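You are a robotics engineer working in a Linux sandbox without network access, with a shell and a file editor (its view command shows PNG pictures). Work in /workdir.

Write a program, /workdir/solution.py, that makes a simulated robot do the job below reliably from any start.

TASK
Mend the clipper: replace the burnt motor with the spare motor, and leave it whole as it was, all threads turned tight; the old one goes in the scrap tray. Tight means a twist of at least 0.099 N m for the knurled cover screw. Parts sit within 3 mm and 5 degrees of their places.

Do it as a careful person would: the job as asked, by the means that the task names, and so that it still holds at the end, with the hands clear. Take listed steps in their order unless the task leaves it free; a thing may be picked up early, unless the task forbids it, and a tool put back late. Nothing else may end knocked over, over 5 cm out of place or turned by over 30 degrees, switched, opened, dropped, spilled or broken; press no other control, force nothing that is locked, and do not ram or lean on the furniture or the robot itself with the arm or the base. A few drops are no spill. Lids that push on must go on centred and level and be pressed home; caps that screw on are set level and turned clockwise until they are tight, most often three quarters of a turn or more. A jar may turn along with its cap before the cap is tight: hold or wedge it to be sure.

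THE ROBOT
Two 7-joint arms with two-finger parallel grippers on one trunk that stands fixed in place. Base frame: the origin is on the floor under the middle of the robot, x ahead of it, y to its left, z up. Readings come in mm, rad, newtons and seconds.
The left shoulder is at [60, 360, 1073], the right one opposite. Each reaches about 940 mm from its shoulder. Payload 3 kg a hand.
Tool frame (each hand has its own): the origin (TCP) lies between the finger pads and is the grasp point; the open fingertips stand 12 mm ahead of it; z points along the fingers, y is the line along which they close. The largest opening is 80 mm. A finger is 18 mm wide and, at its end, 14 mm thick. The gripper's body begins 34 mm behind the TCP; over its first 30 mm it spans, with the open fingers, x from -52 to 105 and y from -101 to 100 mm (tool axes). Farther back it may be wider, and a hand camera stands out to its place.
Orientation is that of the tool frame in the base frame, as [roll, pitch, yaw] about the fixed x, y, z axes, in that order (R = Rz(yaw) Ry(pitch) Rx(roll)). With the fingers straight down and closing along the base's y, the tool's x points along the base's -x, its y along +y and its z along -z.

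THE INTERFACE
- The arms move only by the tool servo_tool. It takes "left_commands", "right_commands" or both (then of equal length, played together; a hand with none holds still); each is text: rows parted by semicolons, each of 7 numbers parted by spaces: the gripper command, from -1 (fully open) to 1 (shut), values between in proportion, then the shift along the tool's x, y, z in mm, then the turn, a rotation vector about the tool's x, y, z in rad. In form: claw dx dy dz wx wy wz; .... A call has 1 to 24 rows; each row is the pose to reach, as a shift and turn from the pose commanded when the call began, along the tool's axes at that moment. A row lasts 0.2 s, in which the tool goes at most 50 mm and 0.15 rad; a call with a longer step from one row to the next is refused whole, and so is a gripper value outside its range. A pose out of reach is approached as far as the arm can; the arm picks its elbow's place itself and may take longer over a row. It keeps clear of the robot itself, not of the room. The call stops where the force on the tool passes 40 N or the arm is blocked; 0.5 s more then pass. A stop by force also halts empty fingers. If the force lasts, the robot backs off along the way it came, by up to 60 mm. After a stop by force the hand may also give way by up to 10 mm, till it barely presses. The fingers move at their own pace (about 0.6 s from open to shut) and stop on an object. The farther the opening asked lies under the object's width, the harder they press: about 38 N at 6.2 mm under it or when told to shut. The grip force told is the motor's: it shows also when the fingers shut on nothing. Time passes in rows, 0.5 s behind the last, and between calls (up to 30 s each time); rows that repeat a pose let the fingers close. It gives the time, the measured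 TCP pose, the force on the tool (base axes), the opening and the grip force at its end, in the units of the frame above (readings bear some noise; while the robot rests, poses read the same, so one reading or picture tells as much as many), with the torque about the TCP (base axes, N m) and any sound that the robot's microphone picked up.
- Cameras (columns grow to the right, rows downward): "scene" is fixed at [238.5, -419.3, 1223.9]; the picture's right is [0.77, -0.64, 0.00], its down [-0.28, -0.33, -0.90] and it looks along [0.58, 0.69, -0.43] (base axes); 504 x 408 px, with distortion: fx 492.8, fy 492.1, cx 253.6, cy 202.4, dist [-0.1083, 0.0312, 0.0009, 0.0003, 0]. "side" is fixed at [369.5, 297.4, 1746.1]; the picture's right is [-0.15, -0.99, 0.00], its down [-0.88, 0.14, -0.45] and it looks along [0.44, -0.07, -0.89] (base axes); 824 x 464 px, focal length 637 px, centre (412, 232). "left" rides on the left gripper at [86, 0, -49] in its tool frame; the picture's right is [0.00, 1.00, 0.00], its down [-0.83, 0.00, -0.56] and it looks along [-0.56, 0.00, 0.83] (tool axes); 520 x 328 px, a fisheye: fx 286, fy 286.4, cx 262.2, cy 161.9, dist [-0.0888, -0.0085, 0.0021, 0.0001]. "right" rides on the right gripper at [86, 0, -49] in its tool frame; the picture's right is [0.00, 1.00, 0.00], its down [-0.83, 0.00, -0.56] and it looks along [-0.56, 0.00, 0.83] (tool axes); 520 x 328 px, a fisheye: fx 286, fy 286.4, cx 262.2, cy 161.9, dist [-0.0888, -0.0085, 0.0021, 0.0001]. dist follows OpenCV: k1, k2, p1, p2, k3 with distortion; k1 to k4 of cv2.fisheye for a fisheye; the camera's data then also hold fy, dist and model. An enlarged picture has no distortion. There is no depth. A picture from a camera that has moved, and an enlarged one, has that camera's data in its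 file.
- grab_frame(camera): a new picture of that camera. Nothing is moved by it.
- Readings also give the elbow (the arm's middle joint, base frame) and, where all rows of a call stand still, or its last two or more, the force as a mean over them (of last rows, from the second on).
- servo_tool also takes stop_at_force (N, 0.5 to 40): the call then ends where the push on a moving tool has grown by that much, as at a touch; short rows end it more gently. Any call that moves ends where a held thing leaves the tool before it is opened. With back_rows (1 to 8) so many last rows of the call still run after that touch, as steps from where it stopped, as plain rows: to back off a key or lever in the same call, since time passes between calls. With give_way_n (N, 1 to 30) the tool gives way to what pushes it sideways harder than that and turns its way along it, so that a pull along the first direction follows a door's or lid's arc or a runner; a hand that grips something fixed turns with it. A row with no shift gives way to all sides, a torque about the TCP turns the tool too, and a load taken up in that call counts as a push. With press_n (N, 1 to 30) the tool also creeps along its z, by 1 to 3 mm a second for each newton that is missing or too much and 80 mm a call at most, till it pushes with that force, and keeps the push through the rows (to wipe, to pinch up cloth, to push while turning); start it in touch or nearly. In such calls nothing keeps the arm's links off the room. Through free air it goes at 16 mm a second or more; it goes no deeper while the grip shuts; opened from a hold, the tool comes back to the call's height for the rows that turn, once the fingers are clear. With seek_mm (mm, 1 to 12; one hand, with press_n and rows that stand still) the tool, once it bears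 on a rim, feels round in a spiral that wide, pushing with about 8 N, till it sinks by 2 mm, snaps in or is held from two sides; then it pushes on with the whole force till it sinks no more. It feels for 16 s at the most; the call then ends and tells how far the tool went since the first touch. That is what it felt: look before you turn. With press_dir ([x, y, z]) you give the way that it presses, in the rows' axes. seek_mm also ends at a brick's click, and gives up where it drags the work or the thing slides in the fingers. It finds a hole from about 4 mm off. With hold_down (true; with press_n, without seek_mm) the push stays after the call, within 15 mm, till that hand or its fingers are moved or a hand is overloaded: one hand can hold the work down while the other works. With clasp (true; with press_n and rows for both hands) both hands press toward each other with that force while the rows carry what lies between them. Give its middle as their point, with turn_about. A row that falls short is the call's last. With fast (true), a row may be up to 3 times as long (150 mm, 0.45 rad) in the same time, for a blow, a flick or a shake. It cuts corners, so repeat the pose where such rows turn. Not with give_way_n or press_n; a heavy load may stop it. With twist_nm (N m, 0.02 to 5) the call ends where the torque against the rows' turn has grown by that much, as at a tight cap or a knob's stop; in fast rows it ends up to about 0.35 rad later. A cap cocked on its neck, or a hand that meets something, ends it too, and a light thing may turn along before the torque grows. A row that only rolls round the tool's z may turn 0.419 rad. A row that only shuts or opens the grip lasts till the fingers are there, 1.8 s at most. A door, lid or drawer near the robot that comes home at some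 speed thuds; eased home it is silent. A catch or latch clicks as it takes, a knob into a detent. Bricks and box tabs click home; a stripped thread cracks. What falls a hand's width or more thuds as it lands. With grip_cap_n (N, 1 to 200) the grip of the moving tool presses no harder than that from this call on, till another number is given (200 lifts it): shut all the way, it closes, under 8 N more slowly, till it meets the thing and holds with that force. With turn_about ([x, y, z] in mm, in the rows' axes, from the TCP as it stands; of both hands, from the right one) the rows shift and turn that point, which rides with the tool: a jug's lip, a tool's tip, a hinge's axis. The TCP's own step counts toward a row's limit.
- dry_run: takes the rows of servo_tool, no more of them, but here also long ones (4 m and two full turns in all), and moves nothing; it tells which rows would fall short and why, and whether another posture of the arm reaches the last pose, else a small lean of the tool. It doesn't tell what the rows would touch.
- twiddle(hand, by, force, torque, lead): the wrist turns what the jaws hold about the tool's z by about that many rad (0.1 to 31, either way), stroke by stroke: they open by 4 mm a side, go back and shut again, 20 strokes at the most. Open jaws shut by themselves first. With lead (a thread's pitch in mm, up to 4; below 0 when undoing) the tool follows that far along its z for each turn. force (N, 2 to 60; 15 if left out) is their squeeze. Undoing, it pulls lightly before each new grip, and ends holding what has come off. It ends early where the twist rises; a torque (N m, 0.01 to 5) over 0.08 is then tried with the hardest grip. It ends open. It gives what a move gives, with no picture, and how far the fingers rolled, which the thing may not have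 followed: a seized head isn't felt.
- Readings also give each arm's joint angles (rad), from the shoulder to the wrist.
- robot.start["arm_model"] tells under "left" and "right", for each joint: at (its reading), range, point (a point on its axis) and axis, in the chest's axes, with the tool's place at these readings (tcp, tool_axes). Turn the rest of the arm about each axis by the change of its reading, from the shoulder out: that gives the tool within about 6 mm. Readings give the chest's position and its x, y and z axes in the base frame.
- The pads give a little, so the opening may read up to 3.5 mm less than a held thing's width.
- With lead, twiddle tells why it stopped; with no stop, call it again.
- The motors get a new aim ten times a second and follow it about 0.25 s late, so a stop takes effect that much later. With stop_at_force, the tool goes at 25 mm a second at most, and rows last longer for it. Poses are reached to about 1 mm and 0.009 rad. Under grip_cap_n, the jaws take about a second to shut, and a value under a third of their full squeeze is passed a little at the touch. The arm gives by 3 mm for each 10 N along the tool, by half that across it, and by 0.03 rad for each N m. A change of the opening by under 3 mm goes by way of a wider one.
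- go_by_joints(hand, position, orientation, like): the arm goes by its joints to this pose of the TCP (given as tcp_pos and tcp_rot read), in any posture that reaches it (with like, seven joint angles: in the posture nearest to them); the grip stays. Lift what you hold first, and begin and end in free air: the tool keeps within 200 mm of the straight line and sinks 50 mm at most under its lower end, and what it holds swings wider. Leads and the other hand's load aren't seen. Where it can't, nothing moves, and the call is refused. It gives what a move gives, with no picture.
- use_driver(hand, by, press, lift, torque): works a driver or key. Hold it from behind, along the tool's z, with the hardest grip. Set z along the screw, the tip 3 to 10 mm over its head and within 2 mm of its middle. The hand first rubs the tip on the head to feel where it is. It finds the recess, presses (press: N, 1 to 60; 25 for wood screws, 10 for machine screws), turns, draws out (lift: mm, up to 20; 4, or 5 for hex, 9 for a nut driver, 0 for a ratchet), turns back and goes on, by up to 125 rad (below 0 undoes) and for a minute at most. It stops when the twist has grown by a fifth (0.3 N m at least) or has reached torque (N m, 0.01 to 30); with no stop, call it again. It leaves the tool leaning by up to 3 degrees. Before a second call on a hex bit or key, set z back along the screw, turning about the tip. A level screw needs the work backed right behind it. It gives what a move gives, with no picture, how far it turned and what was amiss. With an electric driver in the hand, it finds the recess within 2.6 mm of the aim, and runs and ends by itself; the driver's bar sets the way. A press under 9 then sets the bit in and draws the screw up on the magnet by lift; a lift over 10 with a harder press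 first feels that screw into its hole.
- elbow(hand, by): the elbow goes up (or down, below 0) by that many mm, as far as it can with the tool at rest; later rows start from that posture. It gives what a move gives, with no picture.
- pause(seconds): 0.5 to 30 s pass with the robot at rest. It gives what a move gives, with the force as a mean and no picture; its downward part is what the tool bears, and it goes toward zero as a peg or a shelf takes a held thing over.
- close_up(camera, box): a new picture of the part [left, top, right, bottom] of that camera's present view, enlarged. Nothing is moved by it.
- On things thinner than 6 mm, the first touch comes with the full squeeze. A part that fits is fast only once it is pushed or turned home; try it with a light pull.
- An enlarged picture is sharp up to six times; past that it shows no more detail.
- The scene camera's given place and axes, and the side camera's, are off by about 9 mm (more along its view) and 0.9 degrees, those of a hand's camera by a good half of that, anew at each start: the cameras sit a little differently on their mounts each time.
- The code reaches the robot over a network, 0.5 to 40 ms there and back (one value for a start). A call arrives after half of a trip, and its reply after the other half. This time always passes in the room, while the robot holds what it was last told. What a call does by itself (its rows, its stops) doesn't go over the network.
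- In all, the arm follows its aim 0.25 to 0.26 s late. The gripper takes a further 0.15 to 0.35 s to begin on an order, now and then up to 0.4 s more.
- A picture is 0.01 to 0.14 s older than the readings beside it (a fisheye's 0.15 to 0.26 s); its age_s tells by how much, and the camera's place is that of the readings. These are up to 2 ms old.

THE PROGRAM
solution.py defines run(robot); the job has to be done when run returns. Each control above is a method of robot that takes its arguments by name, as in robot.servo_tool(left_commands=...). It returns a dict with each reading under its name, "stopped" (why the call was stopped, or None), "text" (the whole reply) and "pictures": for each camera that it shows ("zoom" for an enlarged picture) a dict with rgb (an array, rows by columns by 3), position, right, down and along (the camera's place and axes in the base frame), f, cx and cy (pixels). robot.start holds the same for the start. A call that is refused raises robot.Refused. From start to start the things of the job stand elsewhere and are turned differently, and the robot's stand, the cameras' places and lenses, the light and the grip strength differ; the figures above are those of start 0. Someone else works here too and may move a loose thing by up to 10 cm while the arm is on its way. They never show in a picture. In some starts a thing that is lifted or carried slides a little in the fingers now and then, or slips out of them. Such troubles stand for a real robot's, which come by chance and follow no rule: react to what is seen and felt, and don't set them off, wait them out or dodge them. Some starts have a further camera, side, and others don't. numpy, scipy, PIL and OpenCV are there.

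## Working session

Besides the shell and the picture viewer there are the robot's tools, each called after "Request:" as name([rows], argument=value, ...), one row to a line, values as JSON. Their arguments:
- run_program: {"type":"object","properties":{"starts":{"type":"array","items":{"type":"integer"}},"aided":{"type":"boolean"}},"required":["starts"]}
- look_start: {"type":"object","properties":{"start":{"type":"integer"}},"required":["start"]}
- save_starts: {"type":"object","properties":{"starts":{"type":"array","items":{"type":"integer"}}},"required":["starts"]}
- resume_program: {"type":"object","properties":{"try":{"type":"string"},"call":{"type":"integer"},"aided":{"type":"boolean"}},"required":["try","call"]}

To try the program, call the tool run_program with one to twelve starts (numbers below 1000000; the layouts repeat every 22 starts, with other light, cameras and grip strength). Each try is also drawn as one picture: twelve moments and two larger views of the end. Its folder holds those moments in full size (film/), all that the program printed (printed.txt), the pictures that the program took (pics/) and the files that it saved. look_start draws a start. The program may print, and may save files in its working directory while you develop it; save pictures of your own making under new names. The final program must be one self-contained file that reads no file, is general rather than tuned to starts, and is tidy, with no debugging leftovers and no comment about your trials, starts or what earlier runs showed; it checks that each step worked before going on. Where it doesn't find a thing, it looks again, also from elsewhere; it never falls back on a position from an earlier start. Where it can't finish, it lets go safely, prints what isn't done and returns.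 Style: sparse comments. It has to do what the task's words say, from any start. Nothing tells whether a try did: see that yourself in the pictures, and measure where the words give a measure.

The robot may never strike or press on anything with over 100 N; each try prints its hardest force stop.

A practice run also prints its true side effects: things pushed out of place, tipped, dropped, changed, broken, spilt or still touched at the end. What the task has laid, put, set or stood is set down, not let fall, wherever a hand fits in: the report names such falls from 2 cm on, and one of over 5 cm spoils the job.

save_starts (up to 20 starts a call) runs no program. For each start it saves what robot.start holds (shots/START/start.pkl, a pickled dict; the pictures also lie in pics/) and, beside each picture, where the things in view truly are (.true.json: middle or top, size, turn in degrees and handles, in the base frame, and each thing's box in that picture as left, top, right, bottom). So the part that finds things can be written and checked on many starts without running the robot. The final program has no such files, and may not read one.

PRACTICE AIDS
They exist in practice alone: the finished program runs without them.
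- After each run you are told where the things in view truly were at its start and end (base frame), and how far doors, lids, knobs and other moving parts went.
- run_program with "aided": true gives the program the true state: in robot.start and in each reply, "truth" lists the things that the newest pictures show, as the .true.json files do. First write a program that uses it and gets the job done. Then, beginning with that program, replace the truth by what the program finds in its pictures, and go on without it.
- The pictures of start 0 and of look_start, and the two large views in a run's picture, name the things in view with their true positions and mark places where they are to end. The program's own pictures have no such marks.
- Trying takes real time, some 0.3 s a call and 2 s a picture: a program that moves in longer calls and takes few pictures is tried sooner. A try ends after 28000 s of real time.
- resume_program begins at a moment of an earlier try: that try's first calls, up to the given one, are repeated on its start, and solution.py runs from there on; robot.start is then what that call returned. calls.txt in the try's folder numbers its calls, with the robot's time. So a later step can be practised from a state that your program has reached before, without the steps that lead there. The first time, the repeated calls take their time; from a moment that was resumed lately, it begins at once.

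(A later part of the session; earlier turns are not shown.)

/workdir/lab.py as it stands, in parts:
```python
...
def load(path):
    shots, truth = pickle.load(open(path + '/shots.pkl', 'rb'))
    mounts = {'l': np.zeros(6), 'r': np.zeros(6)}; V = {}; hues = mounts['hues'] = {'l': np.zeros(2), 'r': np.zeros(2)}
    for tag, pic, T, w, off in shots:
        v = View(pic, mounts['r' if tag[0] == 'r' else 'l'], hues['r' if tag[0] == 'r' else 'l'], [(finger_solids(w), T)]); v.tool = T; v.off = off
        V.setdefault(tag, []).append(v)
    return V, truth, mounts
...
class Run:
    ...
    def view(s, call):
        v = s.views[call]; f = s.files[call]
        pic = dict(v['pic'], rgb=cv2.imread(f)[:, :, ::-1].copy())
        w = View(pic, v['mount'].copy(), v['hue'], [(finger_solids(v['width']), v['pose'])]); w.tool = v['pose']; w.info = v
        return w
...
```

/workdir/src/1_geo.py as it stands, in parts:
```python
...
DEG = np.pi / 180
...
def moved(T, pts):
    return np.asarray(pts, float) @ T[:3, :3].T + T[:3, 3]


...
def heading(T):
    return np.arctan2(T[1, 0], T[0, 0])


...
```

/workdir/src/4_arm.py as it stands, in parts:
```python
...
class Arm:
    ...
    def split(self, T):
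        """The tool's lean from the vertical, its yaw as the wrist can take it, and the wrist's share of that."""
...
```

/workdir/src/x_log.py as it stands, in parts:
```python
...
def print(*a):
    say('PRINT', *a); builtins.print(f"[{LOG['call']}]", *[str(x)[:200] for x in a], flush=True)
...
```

Request:
run_program(starts=[23,24,26,27,30,31,32,34,35,36,37,40], aided=true)

```text
start 23: the program ran to its end; ended at 628 s after 300 calls; force stops 0; side effects: none; picture: runs/031_start23/film.png
truly, at the start (base frame, mm): spare motor middle [702.0, -48.0, 752.0], turned -44.0 degrees; clipper cover middle [790.0, 170.0, 778.0], turned -90.0 degrees; knurled cover screw middle [790.0, 184.0, 790.0], turned -90.0 degrees; scrap tray top [750.0, -175.0, 746.0], turned -90.0 degrees; scrap tray middle [750.0, -175.0, 753.0], turned -90.0 degrees
truly, at the end (base frame, mm): spare motor middle [790.0, 145.0, 767.0], turned -90.0 degrees; drive yoke middle [768.0, 402.0, 748.0], turned 150.0 degrees; clipper cover middle [722.0, 413.0, 757.0], turned -92.0 degrees; motor clamp middle [696.0, 235.0, 758.0], turned -90.0 degrees; knurled cover screw middle [800.0, 330.0, 758.0], turned 41.0 degrees; burnt motor middle [751.0, -174.0, 756.0], turned -105.0 degrees; scrap tray top [750.0, -175.0, 746.0], turned -90.0 degrees
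[205] yoke: something is in its way
[208] yoke: something is in its way
[299] drop spare motor: no way to carry the spare motor was found
[300] Not done: drop spare motor; find the seat of the spare motor; fit the spare motor; find the seat of the yoke; fit the yoke; find the seat of the clamp; fit the clamp; find the seat of the cover; fit t

start 24: the program ran to its end; ended at 1243 s after 625 calls; force stops 0; side effects: none; picture: runs/031_start24/film.png
truly, at the start (base frame, mm): spare motor middle [754.0, -106.0, 752.0], turned 39.0 degrees; clipper cover middle [690.0, 120.0, 778.0], turned -90.0 degrees; knurled cover screw middle [690.0, 134.0, 790.0], turned -90.0 degrees; scrap tray top [637.0, -168.0, 746.0], turned 33.0 degrees; scrap tray middle [637.0, -168.0, 753.0], turned 33.0 degrees; hair clipper body middle [690.0, 105.0, 768.0], turned -90.0 degrees; leaflet middle [821.0, 452.0, 875.0], turned -91.0 degrees
truly, at the end (base frame, mm): spare motor middle [691.0, 94.0, 764.0], turned -89.0 degrees; drive yoke middle [691.0, 70.0, 766.0], turned -90.0 degrees; clipper cover middle [690.0, 118.0, 778.0], turned -90.0 degrees; motor clamp middle [690.0, 103.0, 770.0], turned -90.0 degrees; knurled cover screw middle [690.0, 132.0, 790.0], turned -11.0 degrees; burnt motor middle [636.0, -167.0, 756.0], turned -87.0 degrees; scrap tray top [637.0, -168.0, 746.0], turned 33.0 degrees; leaflet middle [821.0, 452.0, 875.0], turned -91.0 degrees; scrap tray middle [637.0, -168.0, 753.0], turned 33.0 degrees
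[276] H spare motor the fingers met something on their way down
[367] spare motor: it has to be taken again
[401] spare motor: it has to be taken again
[429] spare motor: it has to be taken again
[625] The clipper is mended.

start 26: the program ran to its end; ended at 1349 s after 721 calls; force stops 0; side effects: none; picture: runs/031_start26/film.png
truly, at the start (base frame, mm): spare motor middle [782.0, 45.0, 752.0], turned 5.0 degrees; clipper cover middle [690.0, 120.0, 778.0], turned -90.0 degrees; knurled cover screw middle [690.0, 134.0, 790.0], turned -90.0 degrees; scrap tray top [644.0, -102.0, 746.0], turned -26.0 degrees; scrap tray middle [644.0, -102.0, 753.0], turned -26.0 degrees; leaflet middle [839.0, 401.0, 875.0], turned -89.0 degrees; hair clipper body middle [690.0, 105.0, 768.0], turned -90.0 degrees
truly, at the end (base frame, mm): spare motor middle [691.0, 94.0, 764.0], turned -89.0 degrees; drive yoke middle [691.0, 71.0, 766.0], turned -90.0 degrees; clipper cover middle [690.0, 118.0, 778.0], turned -90.0 degrees; motor clamp middle [690.0, 103.0, 770.0], turned -89.0 degrees; knurled cover screw middle [690.0, 132.0, 790.0], turned 56.0 degrees; burnt motor middle [643.0, -102.0, 756.0], turned -86.0 degrees; scrap tray top [643.0, -105.0, 746.0], turned -27.0 degrees
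[313] H spare motor it has to be taken again
[402] spare motor: it has to be taken again
[439] spare motor: it has to be taken again
[721] The clipper is mended.

start 27: the program ran to its end; ended at 1072 s after 569 calls; force stops 0; side effects: none; picture: runs/031_start27/film.png
truly, at the start (base frame, mm): spare motor middle [805.0, 10.0, 752.0], turned 121.0 degrees; clipper cover middle [690.0, 120.0, 778.0], turned -90.0 degrees; knurled cover screw middle [690.0, 134.0, 790.0], turned -90.0 degrees; scrap tray top [602.0, -99.0, 746.0], turned -173.0 degrees; scrap tray middle [602.0, -99.0, 753.0], turned -173.0 degrees; hair clipper body middle [690.0, 105.0, 768.0], turned -90.0 degrees; leaflet middle [846.0, 458.0, 875.0], turned -90.0 degrees
truly, at the end (base frame, mm): spare motor middle [690.0, 96.0, 764.0], turned -89.0 degrees; drive yoke middle [691.0, 72.0, 766.0], turned -90.0 degrees; clipper cover middle [690.0, 120.0, 778.0], turned -89.0 degrees; motor clamp middle [690.0, 105.0, 770.0], turned -90.0 degrees; knurled cover screw middle [690.0, 134.0, 790.0], turned -37.0 degrees; burnt motor middle [603.0, -100.0, 756.0], turned -83.0 degrees; scrap tray top [602.0, -99.0, 746.0], turned -173.0 degrees
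[326] spare motor: it has to be taken again
[358] spare motor: it has to be taken again
[569] The clipper is mended.

start 30: the program ran to its end; ended at 831 s after 498 calls; force stops 0; side effects: none; picture: runs/031_start30/film.png
truly, at the start (base frame, mm): spare motor middle [847.0, -69.0, 752.0], turned -131.0 degrees; clipper cover middle [790.0, 120.0, 778.0], turned -90.0 degrees; knurled cover screw middle [790.0, 134.0, 790.0], turned -90.0 degrees; scrap tray top [707.0, -67.0, 746.0], turned -85.0 degrees; scrap tray middle [707.0, -67.0, 753.0], turned -85.0 degrees
truly, at the end (base frame, mm): spare motor middle [681.0, 54.0, 752.0], turned -90.0 degrees; drive yoke middle [695.0, 189.0, 754.0], turned -90.0 degrees; clipper cover middle [695.0, 325.0, 757.0], turned -90.0 degrees; motor clamp middle [785.0, 355.0, 758.0], turned -91.0 degrees; knurled cover screw middle [800.0, 280.0, 758.0], turned 100.0 degrees; burnt motor middle [708.0, -66.0, 756.0], turned -100.0 degrees; scrap tray top [707.0, -67.0, 746.0], turned -85.0 degrees
[497] drop spare motor: harness gave up
[498] Not done: drop spare motor; drop spare motor; find the seat of the spare motor; fit the spare motor; find the seat of the yoke; fit the yoke; find the seat of the clamp; fit the clamp; find the seat o

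start 31: the program ran to its end; ended at 955 s after 496 calls; force stops 0; side effects: none; picture: runs/031_start31/film.png
truly, at the start (base frame, mm): spare motor middle [661.0, 40.0, 752.0], turned -111.0 degrees; clipper cover middle [790.0, 120.0, 778.0], turned -90.0 degrees; knurled cover screw middle [790.0, 134.0, 790.0], turned -90.0 degrees; scrap tray top [750.0, -225.0, 746.0], turned -90.0 degrees; scrap tray middle [750.0, -225.0, 753.0], turned -90.0 degrees; hair clipper body middle [790.0, 105.0, 768.0], turned -90.0 degrees; leaflet middle [933.0, 446.0, 875.0], turned -92.0 degrees
truly, at the end (base frame, mm): spare motor middle [789.0, 97.0, 764.0], turned -90.0 degrees; drive yoke middle [790.0, 72.0, 766.0], turned -90.0 degrees; clipper cover middle [790.0, 120.0, 778.0], turned -90.0 degrees; motor clamp middle [790.0, 105.0, 770.0], turned -89.0 degrees; knurled cover screw middle [790.0, 134.0, 790.0], turned -44.0 degrees; burnt motor middle [752.0, -224.0, 756.0], turned -134.0 degrees; scrap tray top [750.0, -225.0, 746.0], turned -90.0 degrees
[496] The clipper is mended.

start 32: the program ran to its end; ended at 1570 s after 679 calls; force stops 1, the hardest at 40 N; side effects: none; picture: runs/031_start32/film.png
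truly, at the start (base frame, mm): spare motor middle [563.0, 87.0, 752.0], turned -107.0 degrees; clipper cover middle [690.0, 120.0, 778.0], turned -90.0 degrees; knurled cover screw middle [690.0, 134.0, 790.0], turned -90.0 degrees; scrap tray top [650.0, -225.0, 746.0], turned -90.0 degrees; hair clipper body middle [690.0, 105.0, 768.0], turned -90.0 degrees; scrap tray middle [650.0, -225.0, 753.0], turned -90.0 degrees; leaflet middle [845.0, 462.0, 875.0], turned -91.0 degrees
truly, at the end (base frame, mm): spare motor middle [690.0, 94.0, 764.0], turned -89.0 degrees; drive yoke middle [691.0, 70.0, 766.0], turned -89.0 degrees; clipper cover middle [690.0, 119.0, 778.0], turned -90.0 degrees; motor clamp middle [690.0, 104.0, 770.0], turned -90.0 degrees; knurled cover screw middle [690.0, 133.0, 790.0], turned -6.0 degrees; burnt motor middle [650.0, -211.0, 756.0], turned -45.0 degrees; scrap tray top [650.0, -225.0, 746.0], turned -90.0 degrees; scrap tray middle [650.0, -225.0, 753.0], turned -90.0 degrees
[273] H spare motor it has to be taken again
[322] spare motor: the fingers met something on their way down
[332] spare motor: the fingers met something on their way down
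[340] spare motor: the fingers met something on their way down
[348] spare motor: the fingers met something on their way down
[358] spare motor: the fingers met something on their way down
[366] spare motor: the fingers met something on their way down
[375] spare motor: the fingers did not close on it as they should
[387] spare motor: the fingers did not close on it as they should
[396] spare motor: the fingers met something on their way down
[416] spare motor: it was not where it had been
[453] spare motor: it has to be taken again
[487] spare motor: it has to be taken again
[502] spare motor: it was not where it had been
[679] The clipper is mended.

start 34: the program ran to its end; ended at 1129 s after 580 calls; force stops 0; side effects: none; picture: runs/031_start34/film.png
truly, at the start (base frame, mm): spare motor middle [801.0, -19.0, 752.0], turned -58.0 degrees; clipper cover middle [790.0, 220.0, 778.0], turned -90.0 degrees; knurled cover screw middle [790.0, 234.0, 790.0], turned -90.0 degrees; scrap tray top [702.0, -9.0, 746.0], turned 95.0 degrees; hair clipper body middle [790.0, 205.0, 768.0], turned -90.0 degrees; scrap tray middle [702.0, -9.0, 753.0], turned 95.0 degrees
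truly, at the end (base frame, mm): spare motor middle [791.0, 194.0, 764.0], turned -89.0 degrees; drive yoke middle [791.0, 170.0, 766.0], turned -90.0 degrees; clipper cover middle [790.0, 218.0, 778.0], turned -90.0 degrees; motor clamp middle [790.0, 203.0, 770.0], turned -89.0 degrees; knurled cover screw middle [790.0, 232.0, 790.0], turned 43.0 degrees; burnt motor middle [702.0, -9.0, 756.0], turned -69.0 degrees; scrap tray top [702.0, -9.0, 746.0], turned 95.0 degrees
[311] spare motor: it has to be taken again
solution.py:1537: RuntimeWarning: invalid value encountered in arccos
  say(f"   see {sys._getframe(1).f_code.co_name} {part.name} {score:.2f} at {moved(T, part.middle + X * (0.6 if part is BODY else 0))} yaw {heading(T) / DEG:.1f} tilt {np.arccos(min(T[2, 2], 1)) / DEG:.1f} {true_text(part)} ({time.process_time() - t0:.1f}s) pic {view.call}")
[343] spare motor: it has to be taken again
[377] spare motor: it has to be taken again
[392] spare motor: it was not where it had been
[580] The clipper is mended.

start 35: the program ran to its end; ended at 1201 s after 623 calls; force stops 0; side effects: none; picture: runs/031_start35/film.png
truly, at the start (base frame, mm): spare motor middle [731.0, -176.0, 752.0], turned 165.0 degrees; clipper cover middle [690.0, 70.0, 778.0], turned -90.0 degrees; knurled cover screw middle [690.0, 84.0, 790.0], turned -90.0 degrees; scrap tray top [650.0, -275.0, 746.0], turned -90.0 degrees; scrap tray middle [650.0, -275.0, 753.0], turned -90.0 degrees; hair clipper body middle [690.0, 55.0, 768.0], turned -90.0 degrees; leaflet middle [823.0, 393.0, 875.0], turned -91.0 degrees
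truly, at the end (base frame, mm): spare motor middle [691.0, 44.0, 764.0], turned -90.0 degrees; drive yoke middle [691.0, 20.0, 766.0], turned -90.0 degrees; clipper cover middle [690.0, 68.0, 778.0], turned -90.0 degrees; motor clamp middle [690.0, 53.0, 770.0], turned -90.0 degrees; knurled cover screw middle [690.0, 82.0, 790.0], turned -25.0 degrees; burnt motor middle [652.0, -275.0, 756.0], turned -134.0 degrees; scrap tray top [650.0, -275.0, 746.0], turned -90.0 degrees; scrap tray middle [650.0, -275.0, 753.0], turned -90.0 degrees; leaflet middle [823.0, 393.0, 875.0], turned -91.0 degrees
[339] H spare motor it has to be taken again
[623] The clipper is mended.

start 36: the program ran to its end; ended at 887 s after 500 calls; force stops 0; side effects: none; picture: runs/031_start36/film.png
truly, at the start (base frame, mm): spare motor middle [790.0, -56.0, 752.0], turned -118.0 degrees; clipper cover middle [690.0, 120.0, 778.0], turned -90.0 degrees; knurled cover screw middle [690.0, 134.0, 790.0], turned -90.0 degrees; scrap tray top [650.0, -225.0, 746.0], turned -90.0 degrees; scrap tray middle [650.0, -225.0, 753.0], turned -90.0 degrees; hair clipper body middle [690.0, 105.0, 768.0], turned -90.0 degrees; leaflet middle [811.0, 446.0, 875.0], turned -89.0 degrees; insulating tape middle [870.0, -420.0, 749.0], turned -90.0 degrees
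truly, at the end (base frame, mm): spare motor middle [689.0, 96.0, 764.0], turned -89.0 degrees; drive yoke middle [690.0, 72.0, 766.0], turned -89.0 degrees; clipper cover middle [690.0, 120.0, 778.0], turned -90.0 degrees; motor clamp middle [690.0, 105.0, 770.0], turned -90.0 degrees; knurled cover screw middle [690.0, 134.0, 790.0], turned -7.0 degrees; burnt motor middle [649.0, -210.0, 756.0], turned -45.0 degrees; scrap tray top [650.0, -225.0, 746.0], turned -90.0 degrees; scrap tray middle [650.0, -225.0, 753.0], turned -90.0 degrees; leaflet middle [811.0, 446.0, 875.0], turned -89.0 degrees
[500] The clipper is mended.

start 37: the program ran to its end; ended at 967 s after 501 calls; force stops 0; side effects: none; picture: runs/031_start37/film.png
truly, at the start (base frame, mm): spare motor middle [830.0, 25.0, 752.0], turned -84.0 degrees; clipper cover middle [740.0, 120.0, 778.0], turned -90.0 degrees; knurled cover screw middle [740.0, 134.0, 790.0], turned -90.0 degrees; scrap tray top [743.0, -120.0, 746.0], turned -117.0 degrees; scrap tray middle [743.0, -120.0, 753.0], turned -117.0 degrees; hair clipper body middle [740.0, 105.0, 768.0], turned -90.0 degrees
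truly, at the end (base frame, mm): spare motor middle [740.0, 94.0, 764.0], turned -90.0 degrees; drive yoke middle [741.0, 71.0, 766.0], turned -89.0 degrees; clipper cover middle [740.0, 119.0, 778.0], turned -90.0 degrees; motor clamp middle [740.0, 103.0, 770.0], turned -90.0 degrees; knurled cover screw middle [740.0, 132.0, 790.0], turned -40.0 degrees; burnt motor middle [743.0, -122.0, 756.0], turned -57.0 degrees; scrap tray top [742.0, -122.0, 746.0], turned -116.0 degrees
[294] H spare motor it has to be taken again
[501] The clipper is mended.

start 40: the program ran to its end; ended at 1438 s after 736 calls; force stops 0; side effects: none; picture: runs/031_start40/film.png
truly, at the start (base frame, mm): spare motor middle [821.0, -38.0, 752.0], turned 90.0 degrees; clipper cover middle [740.0, 120.0, 778.0], turned -90.0 degrees; knurled cover screw middle [740.0, 134.0, 790.0], turned -90.0 degrees; scrap tray top [676.0, -124.0, 746.0], turned 177.0 degrees; scrap tray middle [676.0, -124.0, 753.0], turned 177.0 degrees; hair clipper body middle [740.0, 105.0, 768.0], turned -90.0 degrees
truly, at the end (base frame, mm): spare motor middle [740.0, 95.0, 764.0], turned -90.0 degrees; drive yoke middle [740.0, 71.0, 766.0], turned -89.0 degrees; clipper cover middle [740.0, 118.0, 778.0], turned -90.0 degrees; motor clamp middle [740.0, 103.0, 770.0], turned -90.0 degrees; knurled cover screw middle [740.0, 132.0, 790.0], turned -7.0 degrees; burnt motor middle [675.0, -125.0, 756.0], turned -79.0 degrees; scrap tray top [676.0, -124.0, 746.0], turned 177.0 degrees
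[254] H spare motor it was not where it had been
[348] H spare motor it has to be taken again
[361] H spare motor the hand does not get to it
[395] H spare motor it has to be taken again
[477] spare motor: it has to be taken again
[490] spare motor: the hand does not get to it
[521] spare motor: it has to be taken again
[736] The clipper is mended.
```

```bash
cd /workdir; ./lg 031 23 150 300 200 | grep -v "load\|refit_clipper" | head -90
```

```text
[153 289] put cover mat tcp [695. 369.81 760.3]
[156 297] ! left [696.1 368.4 760.2] w 45.0 touch 
[160 301] see recheck cover 0.73 at [696.48 369.09 756.6] yaw -90.3 tilt 0.0 true [696.0, 369.0, 757.0] -90.0 tilt 0 pic 160
[166 311] refit True [790.9 155.14 741.97] -90.1 true [791.0, 156.0, 768.0] -90.0 tilt 0 [163, 166]
[166 311] plan clamp 11: left grasp [0. 0. 24.5] lean 0 yaw -90 goal [695. 235. 741.97] -90 spare 146 hand 25
[166 311] pick left clamp
[169 316] see recheck clamp 0.79 at [790.91 155.66 769.82] yaw -90.1 tilt 0.0 true [791.0, 155.0, 770.0] -90.0 tilt 0 pic 169
[173 322] holds w 34.1 grip 45.4 at [790.6 155.7 778.5]
[175 324] ! left [790.4 155.6 778.5] w 34.1 | heard pop 
[183 334] put clamp mat tcp [695. 235.04 766.5]
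[186 340] ! left [695.5 235.4 766.4] w 34.1 touch 
[190 344] see recheck clamp 0.88 at [695.99 235.27 757.82] yaw -90.1 tilt 0.0 true [696.0, 235.0, 758.0] -90.0 tilt 0 pic 190
[190 344] plan yoke 12: left grasp [0. 0. 22.5] lean 0 yaw -90 goal [695. 505. 741.97] -90 spare 142 hand 30
[190 344] pick left yoke
[193 349] see recheck yoke 0.77 at [790.15 122.05 765.97] yaw -90.5 tilt 0.0 true [790.0, 122.0, 766.0] -91.0 tilt 0 pic 193
[197 354] holds w 25.2 grip 45.0 at [790.9 122.2 776.]
[201 359] put yoke mat tcp [695. 505.16 764.]
[204 367] ! left [693.9 504.9 781.2] w 25.2 touch 
[205 368] PRINT yoke: something is in its way
[205 368] plan yoke 11: left grasp [-0.16 0. 22.03] lean 0 yaw -90 goal [725. 505. 741.97] -90 spare 113 hand 21
[205 368] put yoke mat tcp [725. 505.16 764.]
[207 371] ! left [725.4 504.9 790.1] w 25.2 touch 
[208 372] PRINT yoke: something is in its way
[208 372] plan yoke 12: left grasp [-0.16 0. 22.03] lean 0 yaw -30 goal [770. 400. 741.97] -30 spare 83 hand 14
[208 372] put yoke mat tcp [769.86 400.08 764.]
[211 378] ! left [769.7 400.9 774.5] w 25.2 touch 
[215 381] see recheck yoke 0.63 at [761.64 405.93 753.97] yaw -30.4 tilt 0.0 true [768.0, 402.0, 748.0] 150.0 tilt 90 pic 215
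[215 381] plan burnt motor 137: left grasp [14.41 0. 22.99] lean 20 yaw -225 goal [745.84 -166.99 745.97] 135 spare 3 hand 30
[215 381] plan burnt motor 15: left grasp [0. 0. 21.] lean 0 yaw -90 goal [695.02 64. 741.97] -90 spare 93 hand 28
[215 381] pick left burnt motor
[218 404] see recheck burnt motor 0.80 at [791.25 145.81 763.97] yaw -91.8 tilt 0.0 true [791.0, 146.0, 764.0] -92.0 tilt 0 pic 218
[222 410] ! left [792. 155.6 775.4] w 37.1 touch 
[223 411] holds w 25.5 grip 45.3 at [791.8 155.5 775.3]
[227 416] put burnt motor between tcp [695.02 64.7 763.3]
[230 423] ! left [695.1 64.5 763.5] w 25.5 touch 
[234 427] see recheck burnt motor 0.81 at [695.51 54.69 751.97] yaw -90.1 tilt 0.0 true [695.0, 55.0, 752.0] -90.0 tilt 0 pic 234
[234 427] plan burnt motor 11: right grasp [0. 0. 15.] lean 0 yaw 75 goal [751.8 -165.92 745.97] -105 spare 75 hand 31
[234 427] pick right burnt motor
[238 442] see recheck burnt motor 0.73 at [695.66 55.36 751.97] yaw -89.9 tilt 0.0 true [695.0, 55.0, 752.0] -90.0 tilt 0 pic 238
[244 448] holds w 25.7 grip 45.2 at [695.2 64.1 756.7]
[245 450] put burnt motor tray tcp [751.73 -166.17 760.7]
[248 454] see recheck scrap tray 0.57 at [751.43 -175.64 752.97] yaw 89.9 tilt 0.0 true [750.0, -175.0, 753.0] -90.0 tilt 0 pic 248
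[250 458] ! right [753. -165.6 760.7] w 25.7 touch 
[254 462] see recheck burnt motor 0.73 at [751.64 -173.77 755.97] yaw -104.3 tilt 0.0 true [751.0, -174.0, 756.0] -105.0 tilt 0 pic 254
[254 462] plan spare motor 10: left grasp [0. 0. 19.] lean 0 yaw -90 goal [790.9 155.14 755.97] -90 spare 37 hand 23
[254 462] pick left spare motor
[258 476] see recheck spare motor 0.79 at [702.34 -47.68 751.97] yaw -44.4 tilt 0.0 true [702.0, -48.0, 752.0] -44.0 tilt 0 pic 258
[264 483] holds w 25.7 grip 45.5 at [696.3 -41.6 760.8]
[267 489] DROP spare motor seat [0.13 4.1 36.59]
[270 494] hunt spare motor
[279 508] see identify spare motor 0.27 at [758.82 391.24 751.97] yaw -123.6 tilt 0.0 true [790.0, 145.0, 767.0] -90.0 tilt 68 pic 279
[279 508] spots [776.22 403.67 748.97] [758.22 403.67 772.97] [797.22 355.67 778.97] true [790.0, 145.0, 767.0] -90.0 tilt 68 [276, 279]
[286 532] see identify spare motor 0.24 at [760.18 389.93 751.97] yaw -125.2 tilt 0.0 true [790.0, 145.0, 767.0] -90.0 tilt 68 pic 286
[286 532] see tumbled spare motor 0.36 at [772.96 407.85 730.92] yaw 72.0 tilt 93.4 true [790.0, 145.0, 767.0] -90.0 tilt 68 pic 286
[292 571] see identify spare motor 0.47 at [791.26 144.97 763.97] yaw -92.3 tilt 0.0 true [790.0, 145.0, 767.0] -90.0 tilt 68 pic 292
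[292 571] spots [793.87 146.14 772.97] [760.87 137.14 754.97] [760.87 170.14 754.97] true [790.0, 145.0, 767.0] -90.0 tilt 68 [289, 292]
[299 595] see identify spare motor 0.43 at [790.4 144.98 763.97] yaw -91.1 tilt 0.0 true [790.0, 145.0, 767.0] -90.0 tilt 68 pic 299
[299 595] see tumbled spare motor 0.79 at [789.8 145.39 767.58] yaw -90.1 tilt 113.5 true [790.0, 145.0, 767.0] -90.0 tilt 68 pic 299
[299 595] label FLIPPED tilt 67 true [790.0, 145.0, 767.0] -90.0 tilt 68
[299 595] FOUND [789.8 145.39 767.58] -90 67 true [790.0, 145.0, 767.0] -90.0 tilt 68
[299 595] plan spare motor none
[299 595] plan spare motor none
[299 595] PRINT drop spare motor: no way to carry the spare motor was found
[300 628] PRINT Not done: drop spare motor; find the seat of the spare motor; fit the spare motor; find the seat of the yoke; fit the yoke; find the seat of the clamp; fit the clamp; find the seat of 
[300 628] end
```

```bash
cd /workdir && ./lg 031 30 225 300 200 | head -40
```

```text
[230 402] holds w 25.6 grip 40.0 at [788.9 71.8 776.8]
[233 406] load -0.11
[234 407] put yoke mat tcp [695. 190.51 764.8]
[237 413] ! left [695.3 190.3 768.2] w 25.4 touch 
[241 417] see recheck yoke 0.93 at [694.22 189.14 754.07] yaw -89.9 tilt 0.0 true [695.0, 189.0, 754.0] -90.0 tilt 0 pic 241
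[241 417] plan burnt motor 111: left grasp [20. 0. 22.] lean 0 yaw -100 goal [708.33 -57.92 746.07] -100 spare 16 hand 38
[241 417] plan burnt motor 116: left grasp [20. 0. 22.] lean 0 yaw -90 goal [680.01 64. 742.07] -90 spare 98 hand 29
[241 417] pick left burnt motor
[244 445] see recheck burnt motor 0.81 at [788.61 95.7 764.07] yaw -89.3 tilt 0.0 true [789.0, 96.0, 764.0] -89.0 tilt 0 pic 244
[251 453] holds w 25.3 grip 40.3 at [789.5 84.7 775.6]
[254 457] load 0.23
[255 458] put burnt motor tray tcp [704.79 -77.61 767.6]
[258 463] see recheck scrap tray 0.56 at [706.6 -67.39 753.07] yaw 94.7 tilt 0.0 true [707.0, -67.0, 753.0] -85.0 tilt 0 pic 258
[260 467] ! left [705.6 -77. 767.8] w 25.3 touch 
[264 471] see recheck burnt motor 0.80 at [707.09 -66.64 756.07] yaw -99.9 tilt 0.0 true [708.0, -66.0, 756.0] -100.0 tilt 0 pic 264
[264 471] plan spare motor none
[264 471] plan spare motor 48: right grasp [0. 0. 21.] lean 30 yaw 60 goal [684.51 62.79 742.07] -120 spare 107 hand 11
[264 471] pick right spare motor
[268 490] see recheck spare motor 0.82 at [848.76 -67.72 752.07] yaw -130.6 tilt 0.0 true [847.0, -69.0, 752.0] -131.0 tilt 0 pic 268
[274 497] holds w 25.5 grip 40.3 at [854.4 -61. 763.1]
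[275 498] put spare motor between tcp [684.39 62.59 763.1]
[278 505] ! right [684.7 61.9 765.8] w 25.6 touch 
[282 509] see recheck spare motor 0.82 at [680.01 54.47 752.07] yaw -120.7 tilt 0.0 true [679.0, 53.0, 752.0] -121.0 tilt 0 pic 282
[282 509] plan spare motor 57: left grasp [0. -1.58 22.9] lean 12 yaw -89 goal [789.54 104.81 756.07] -90 spare 34 hand 1
[282 509] plan spare motor 7: left grasp [0. 0. 15.] lean 0 yaw -90 goal [680.01 64. 742.07] -90 spare 105 hand 22
[282 509] pick left spare motor
[286 524] see recheck spare motor 0.82 at [678.64 52.96 752.07] yaw -120.7 tilt 0.0 true [679.0, 53.0, 752.0] -121.0 tilt 0 pic 286
[292 531] holds w 25.7 grip 40.2 at [683.6 61.3 756.6]
[293 532] put spare motor between tcp [680.01 64.71 756.6]
[296 538] ! left [680.1 65.1 756.5] w 25.7 touch 
[300 542] see recheck spare motor 0.78 at [679.98 56.03 752.07] yaw -89.0 tilt 0.0 true [680.0, 56.0, 752.0] -89.0 tilt 0 pic 300
[300 542] plan spare motor 56: left grasp [0. -1.58 22.9] lean 12 yaw -89 goal [789.54 104.81 756.07] -90 spare 34 hand 1
[300 542] plan spare motor 6: left grasp [0. 0. 15.] lean 0 yaw -90 goal [680.01 64. 742.07] -90 spare 105 hand 22
[300 542] pick left spare motor
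```

```bash
cd /workdir && cat > /tmp/t14.py <<'EOF'
from lab import *
for d in sorted(glob.glob(f'runs/{sys.argv[1]}_*')):
    R=Run(int(sys.argv[1]),int(d.split('start')[1])); z,P,card,mat=pickle.load(open(d+'/bench.pkl','rb'))
    tr=[v['truth'].get('leaflet') for v in R.views.values() if v['truth'].get('leaflet')]
    t=tr[0] if tr else None
    out=''
    if card:
        (box,),C=card[0]; e=moved(C,[[0,box[0][1],0],[0,box[1][1],0]])[:,:2]; out=f'{e.round().tolist()} yaw {heading(C)/DEG:.1f}'
    print(d[5:],P['clipper'][:2,3].round(),out,'| true',t and (t['centre'],t['size'],t['yaw']))
EOF
./py /tmp/t14.py 031; cat > /tmp/t15.py <<'EOF'
from lab import *
R=Run(31,23); cs=list(R.views)[:2]
ims=[cv2.resize(R.view(c).rgb,None,fx=1,fy=1) for c in cs]
z,P,card,mat=pickle.load(open(R.dir+'/bench.pkl','rb'))
m=cv2.resize((mat*255).astype(np.uint8)[::-1,::-1],(560,300)); m=np.dstack([m]*3)
top=np.hstack(ims); pad=np.zeros((300,top.shape[1],3),np.uint8); pad[:,:560]=m
cv2.imwrite('v/a.png',np.vstack([top,pad])[:,:,::-1])
EOF
./py /tmp/t15.py
```

```text
031_start23 [790. 155.] [[847.0, 267.0], [800.0, 714.0]] yaw 6.0 | true ([919.0, 495.0, 875.0], [420.0, 193.0, 265.0], -84.0)
031_start24 [690. 105.] [[723.0, 235.0], [731.0, 669.0]] yaw -1.1 | true ([821.0, 452.0, 875.0], [420.0, 193.0, 265.0], -91.0)
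031_start26 [690. 105.] [[750.0, 173.0], [738.0, 673.0]] yaw 1.4 | true ([839.0, 401.0, 875.0], [420.0, 193.0, 265.0], -89.0)
031_start27 [690. 105.] [[754.0, 242.0], [752.0, 675.0]] yaw 0.3 | true ([846.0, 458.0, 875.0], [420.0, 193.0, 265.0], -90.0)
031_start30 [790. 105.] [[840.0, 117.0], [852.0, 589.0]] yaw -1.4 | true ([940.0, 344.0, 875.0], [420.0, 193.0, 265.0], -91.0)
031_start31 [787. 105.] [[828.0, 236.0], [839.0, 672.0]] yaw -1.4 | true ([933.0, 446.0, 875.0], [420.0, 193.0, 265.0], -92.0)
031_start32 [690. 105.] [[748.0, 246.0], [754.0, 676.0]] yaw -0.9 | true ([845.0, 462.0, 875.0], [420.0, 193.0, 265.0], -91.0)
031_start34 [790. 205.] [[846.0, 245.0], [851.0, 743.0]] yaw -0.6 | true ([941.0, 458.0, 875.0], [420.0, 193.0, 265.0], -91.0)
031_start35 [690.  55.] [[726.0, 166.0], [733.0, 626.0]] yaw -0.9 | true ([823.0, 393.0, 875.0], [420.0, 193.0, 265.0], -91.0)
031_start36 [690. 105.] [[722.0, 224.0], [715.0, 667.0]] yaw 0.9 | true ([811.0, 446.0, 875.0], [420.0, 193.0, 265.0], -89.0)
031_start37 [740. 105.] [[796.0, 197.0], [794.0, 670.0]] yaw 0.3 | true ([889.0, 420.0, 875.0], [420.0, 193.0, 265.0], -90.0)
031_start40 [740. 105.] [[803.0, 195.0], [801.0, 672.0]] yaw 0.3 | true ([896.0, 418.0, 875.0], [420.0, 193.0, 265.0], -90.0)
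```

View /workdir/v/a.png

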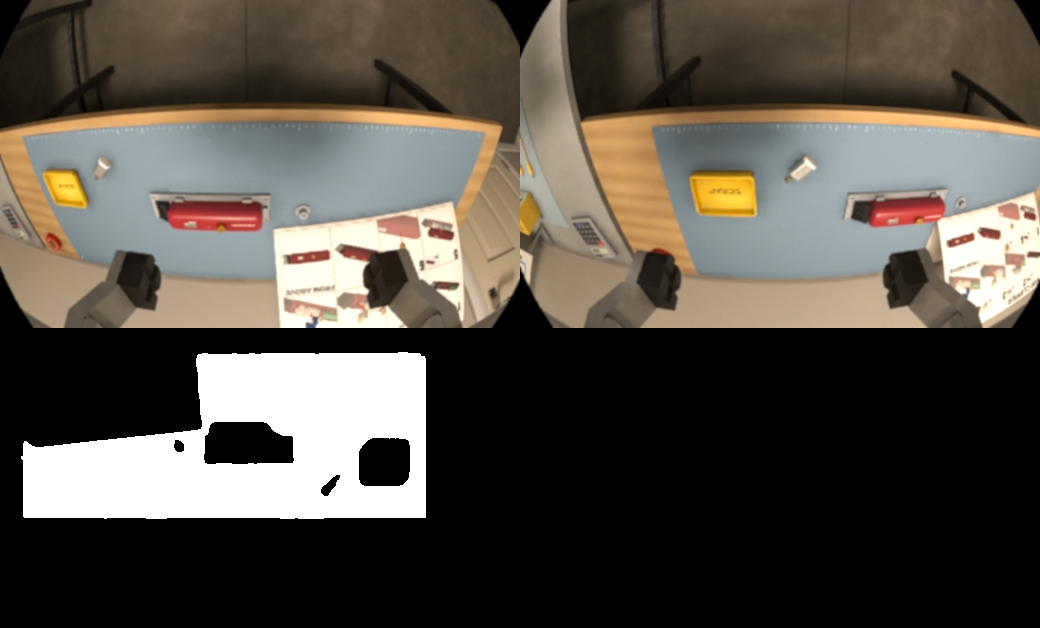

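```bash
cd /workdir && ./lg 031 32 278 505 175 | grep -v "load\|refit_clipper\|none\|pick left" | head -80
```

```text
[285 563] holds w 25.3 grip 48.5 at [586.8 -12.5 760.9]
[289 572] DROP spare motor clipper [26.6 -17.62 50.57]
[292 576] hunt spare motor
[301 590] see identify spare motor 0.27 at [715.48 75.72 755.38] yaw 86.0 tilt 90.0 true [689.0, 59.0, 772.0] -128.0 tilt 128 pic 301
[301 590] spots [719.62 69.87 754.88] [725.62 96.87 778.88] [725.62 45.87 772.88] true [689.0, 59.0, 772.0] -128.0 tilt 128 [298, 301]
[308 614] see identify spare motor 0.28 at [711.34 59.68 751.88] yaw 84.0 tilt 0.0 true [689.0, 59.0, 772.0] -128.0 tilt 128 pic 308
[308 614] see tumbled spare motor 0.58 at [696.72 69.4 772.34] yaw 51.8 tilt 53.5 true [689.0, 59.0, 772.0] -128.0 tilt 128 pic 308
[308 614] label FLIPPED tilt 127 true [689.0, 59.0, 772.0] -128.0 tilt 128
[308 614] FOUND [696.72 69.4 772.34] 52 127 true [689.0, 59.0, 772.0] -128.0 tilt 128
[314 653] refit True [690.04 104.87 741.88] -89.8 true [690.0, 105.0, 768.0] -90.0 tilt 0 [311, 314]
[314 653] plan spare motor 190: left grasp [9. 12.89 8.33] lean 51 yaw 29 goal [593.79 -22.68 752.16] -61 spare 35 hand 7
[318 679] see recheck spare motor 0.58 at [700.05 73.42 772.34] yaw 50.8 tilt 126.5 true [689.0, 59.0, 772.0] -128.0 tilt 128 pic 318
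[321 683] ! left [705.2 68.2 787.9] w 65.2 touch 
[322 684] PRINT spare motor: the fingers met something on their way down
[322 684] plan spare motor 192: left grasp [9. 9.57 1.2] lean 30 yaw -211 goal [603.06 -2.42 754.09] -121 spare 29 hand 12
[326 708] see recheck spare motor 0.67 at [696.67 69.61 772.34] yaw 52.2 tilt 126.5 true [689.0, 59.0, 772.0] -128.0 tilt 128 pic 326
[331 714] ! left [697. 69.4 788.8] w 65.2 touch 
[332 716] PRINT spare motor: the fingers met something on their way down
[332 716] plan spare motor 205: left grasp [9. 12.89 8.33] lean 51 yaw 29 goal [593.79 -22.68 752.16] -61 spare 35 hand 7
[336 741] see recheck spare motor 0.48 at [700.14 73.09 772.34] yaw 49.3 tilt 126.5 true [689.0, 59.0, 772.0] -129.0 tilt 129 pic 336
[339 746] ! left [705.7 68.6 788.2] w 65.2 touch 
[340 747] PRINT spare motor: the fingers met something on their way down
[340 747] plan spare motor 207: left grasp [9. 9.57 1.2] lean 30 yaw -211 goal [603.06 -2.42 754.09] -121 spare 29 hand 12
[344 772] see recheck spare motor 0.65 at [696.52 69.36 772.34] yaw 51.8 tilt 126.5 true [689.0, 59.0, 772.0] -128.0 tilt 128 pic 344
[347 777] ! left [696.4 69.5 789.] w 65.2 touch 
[348 778] PRINT spare motor: the fingers met something on their way down
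[348 778] plan spare motor 220: left grasp [9. 12.89 8.33] lean 51 yaw 29 goal [593.79 -22.68 752.16] -61 spare 35 hand 7
[352 804] see recheck spare motor 0.48 at [699.78 73.58 772.34] yaw 49.0 tilt 126.5 true [688.0, 59.0, 772.0] -129.0 tilt 129 pic 352
[357 810] ! left [704.9 68.9 788.1] w 65.2 touch 
[358 811] PRINT spare motor: the fingers met something on their way down
[358 811] plan spare motor 222: left grasp [9. 9.57 1.2] lean 30 yaw -211 goal [603.06 -2.42 754.09] -121 spare 29 hand 12
[362 837] see recheck spare motor 0.67 at [696.05 70.34 772.34] yaw 51.8 tilt 126.5 true [688.0, 60.0, 772.0] -129.0 tilt 128 pic 362
[365 842] ! left [696. 69.5 788.7] w 65.2 touch 
[366 843] PRINT spare motor: the fingers met something on their way down
[366 843] plan spare motor 223: left grasp [9. 9.19 2.29] lean 27 yaw -182 goal [600. -11.23 758.12] -92 spare 55 hand 13
[369 863] see recheck spare motor 0.62 at [699.12 73.83 772.34] yaw 50.9 tilt 126.5 true [688.0, 60.0, 772.0] -129.0 tilt 128 pic 369
[372 867] ! left [698.6 74.2 787.2] w 65.3 touch 
[375 871] PRINT spare motor: the fingers did not close on it as they should
[375 871] plan spare motor 229: left grasp [9. 7.71 0.81] lean 48 yaw -92 goal [598.76 -15.21 756.16] 179 spare 27 hand 13
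[379 897] see recheck spare motor 0.50 at [701.26 70.64 772.34] yaw 48.3 tilt 126.5 true [690.0, 56.0, 772.0] -134.0 tilt 142 pic 379
[384 903] ! left [699. 72.6 785.8] w 66.6 touch 
[385 904] ! left [698.4 72.1 786.8] w 37.5 the force on the tool passed its limit at 40 N (the readings are from after the 
[387 906] PRINT spare motor: the fingers did not close on it as they should
[387 906] plan spare motor 235: left grasp [9. 12.89 8.33] lean 51 yaw 29 goal [593.79 -22.68 752.16] -61 spare 35 hand 7
[390 927] see recheck spare motor 0.45 at [703.07 72.98 772.34] yaw 53.6 tilt 126.5 true [696.0, 64.0, 773.0] -130.0 tilt 150 pic 390
[395 932] ! left [708.2 68.8 787.9] w 66.5 touch 
[396 934] PRINT spare motor: the fingers met something on their way down
[396 934] plan spare motor 237: left grasp [9. 9.57 1.2] lean 30 yaw -211 goal [603.06 -2.42 754.09] -121 spare 29 hand 12
[400 958] see recheck spare motor 0.40 at [706.14 71.08 772.34] yaw 54.3 tilt 126.5 true [696.0, 63.0, 773.0] -130.0 tilt 150 pic 400
[400 958] hunt spare motor
[409 971] see identify spare motor 0.31 at [714.09 77.34 751.88] yaw 47.7 tilt 0.0 true [696.0, 63.0, 773.0] -130.0 tilt 150 pic 409
[409 971] spots [707.52 75.74 769.88] [728.52 69.74 748.88] [725.52 99.74 763.88] true [696.0, 63.0, 773.0] -130.0 tilt 150 [406, 409]
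[416 995] see identify spare motor 0.31 at [698.3 70.23 769.88] yaw -38.1 tilt 90.0 true [696.0, 63.0, 773.0] -130.0 tilt 150 pic 416
[416 995] see tumbled spare motor 0.80 at [695.91 63.73 772.46] yaw -130.4 tilt 29.4 true [696.0, 63.0, 773.0] -130.0 tilt 150 pic 416
[416 995] label FLIPPED tilt 151 true [696.0, 63.0, 773.0] -130.0 tilt 150
[416 995] PRINT spare motor: it was not where it had been
[416 995] plan spare motor 245: left grasp [-3.08 -5.44 3.52] lean 24 yaw -118 goal [595.66 -15.48 763.51] 69 spare 54 hand 14
[419 1028] see recheck spare motor 0.87 at [695.63 63.54 772.46] yaw -130.1 tilt 150.6 true [696.0, 63.0, 773.0] -130.0 tilt 150 pic 419
[424 1035] holds w 25.6 grip 48.8 at [704.1 70.5 782.]
[428 1040] put spare motor between tcp [589.74 -15.4 767.4]
[432 1051] ! left [589.3 -15.9 766.9] w 25.6 touch 
[436 1055] hunt spare motor
[446 1071] see identify spare motor 0.58 at [589.38 -6.23 755.38] yaw 67.9 tilt 90.0 true [589.0, -6.0, 755.0] 68.0 tilt 112 pic 446
[446 1071] spots [587.24 -6.54 760.88] [581.24 -33.54 748.88] [575.24 -27.54 778.88] true [589.0, -6.0, 755.0] 68.0 tilt 112 [443, 446]
[453 1094] see identify spare motor 0.58 at [589.13 -6.12 755.38] yaw 67.7 tilt 90.0 true [589.0, -6.0, 755.0] 68.0 tilt 112 pic 453
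[453 1094] see tumbled spare motor 0.77 at [589.36 -6.27 755.37] yaw 68.2 tilt 67.1 true [589.0, -6.0, 755.0] 68.0 tilt 112 pic 453
[453 1094] label FLIPPED tilt 113 true [589.0, -6.0, 755.0] 68.0 tilt 112
[453 1094] PRINT spare motor: it has to be taken again
[453 1094] plan spare motor 111: left grasp [9. -5.64 12.05] lean 24 yaw -180 goal [597.22 -43.94 748.47] 90 spare 57 hand 14
[458 1136] see recheck spare motor 0.78 at [590.01 -6.38 755.37] yaw 68.6 tilt 112.9 true [589.0, -6.0, 755.0] 68.0 tilt 112 pic 458
[462 1143] holds w 55.5 grip 48.9 at [586.1 -4.8 760.8]
[463 1144] put spare motor between tcp [593.36 -35.01 761.48]
[466 1151] ! left [594.3 -35.7 760.8] w 55.5 touch 
[470 1155] hunt spare motor
[480 1172] see identify spare motor 0.65 at [588.57 -35.16 755.38] yaw 90.2 tilt 90.0 true [588.0, -35.0, 755.0] 90.0 tilt 53 pic 480
[480 1172] spots [591.06 -39.03 751.88] [579.06 -33.03 778.88] [594.06 -69.03 748.88] true [588.0, -35.0, 755.0] 90.0 tilt 53 [477, 480]
[487 1196] see identify spare motor 0.54 at [588.56 -35.24 755.38] yaw 90.4 tilt 90.0 true [588.0, -35.0, 755.0] 90.0 tilt 53 pic 487
[487 1196] see tumbled spare motor 0.80 at [588.28 -35.34 755.32] yaw 89.9 tilt 52.4 true [588.0, -35.0, 755.0] 90.0 tilt 53 pic 487
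[487 1196] label kept tilt 52 true [588.0, -35.0, 755.0] 90.0 tilt 53
[487 1196] PRINT spare motor: it has to be taken again
```

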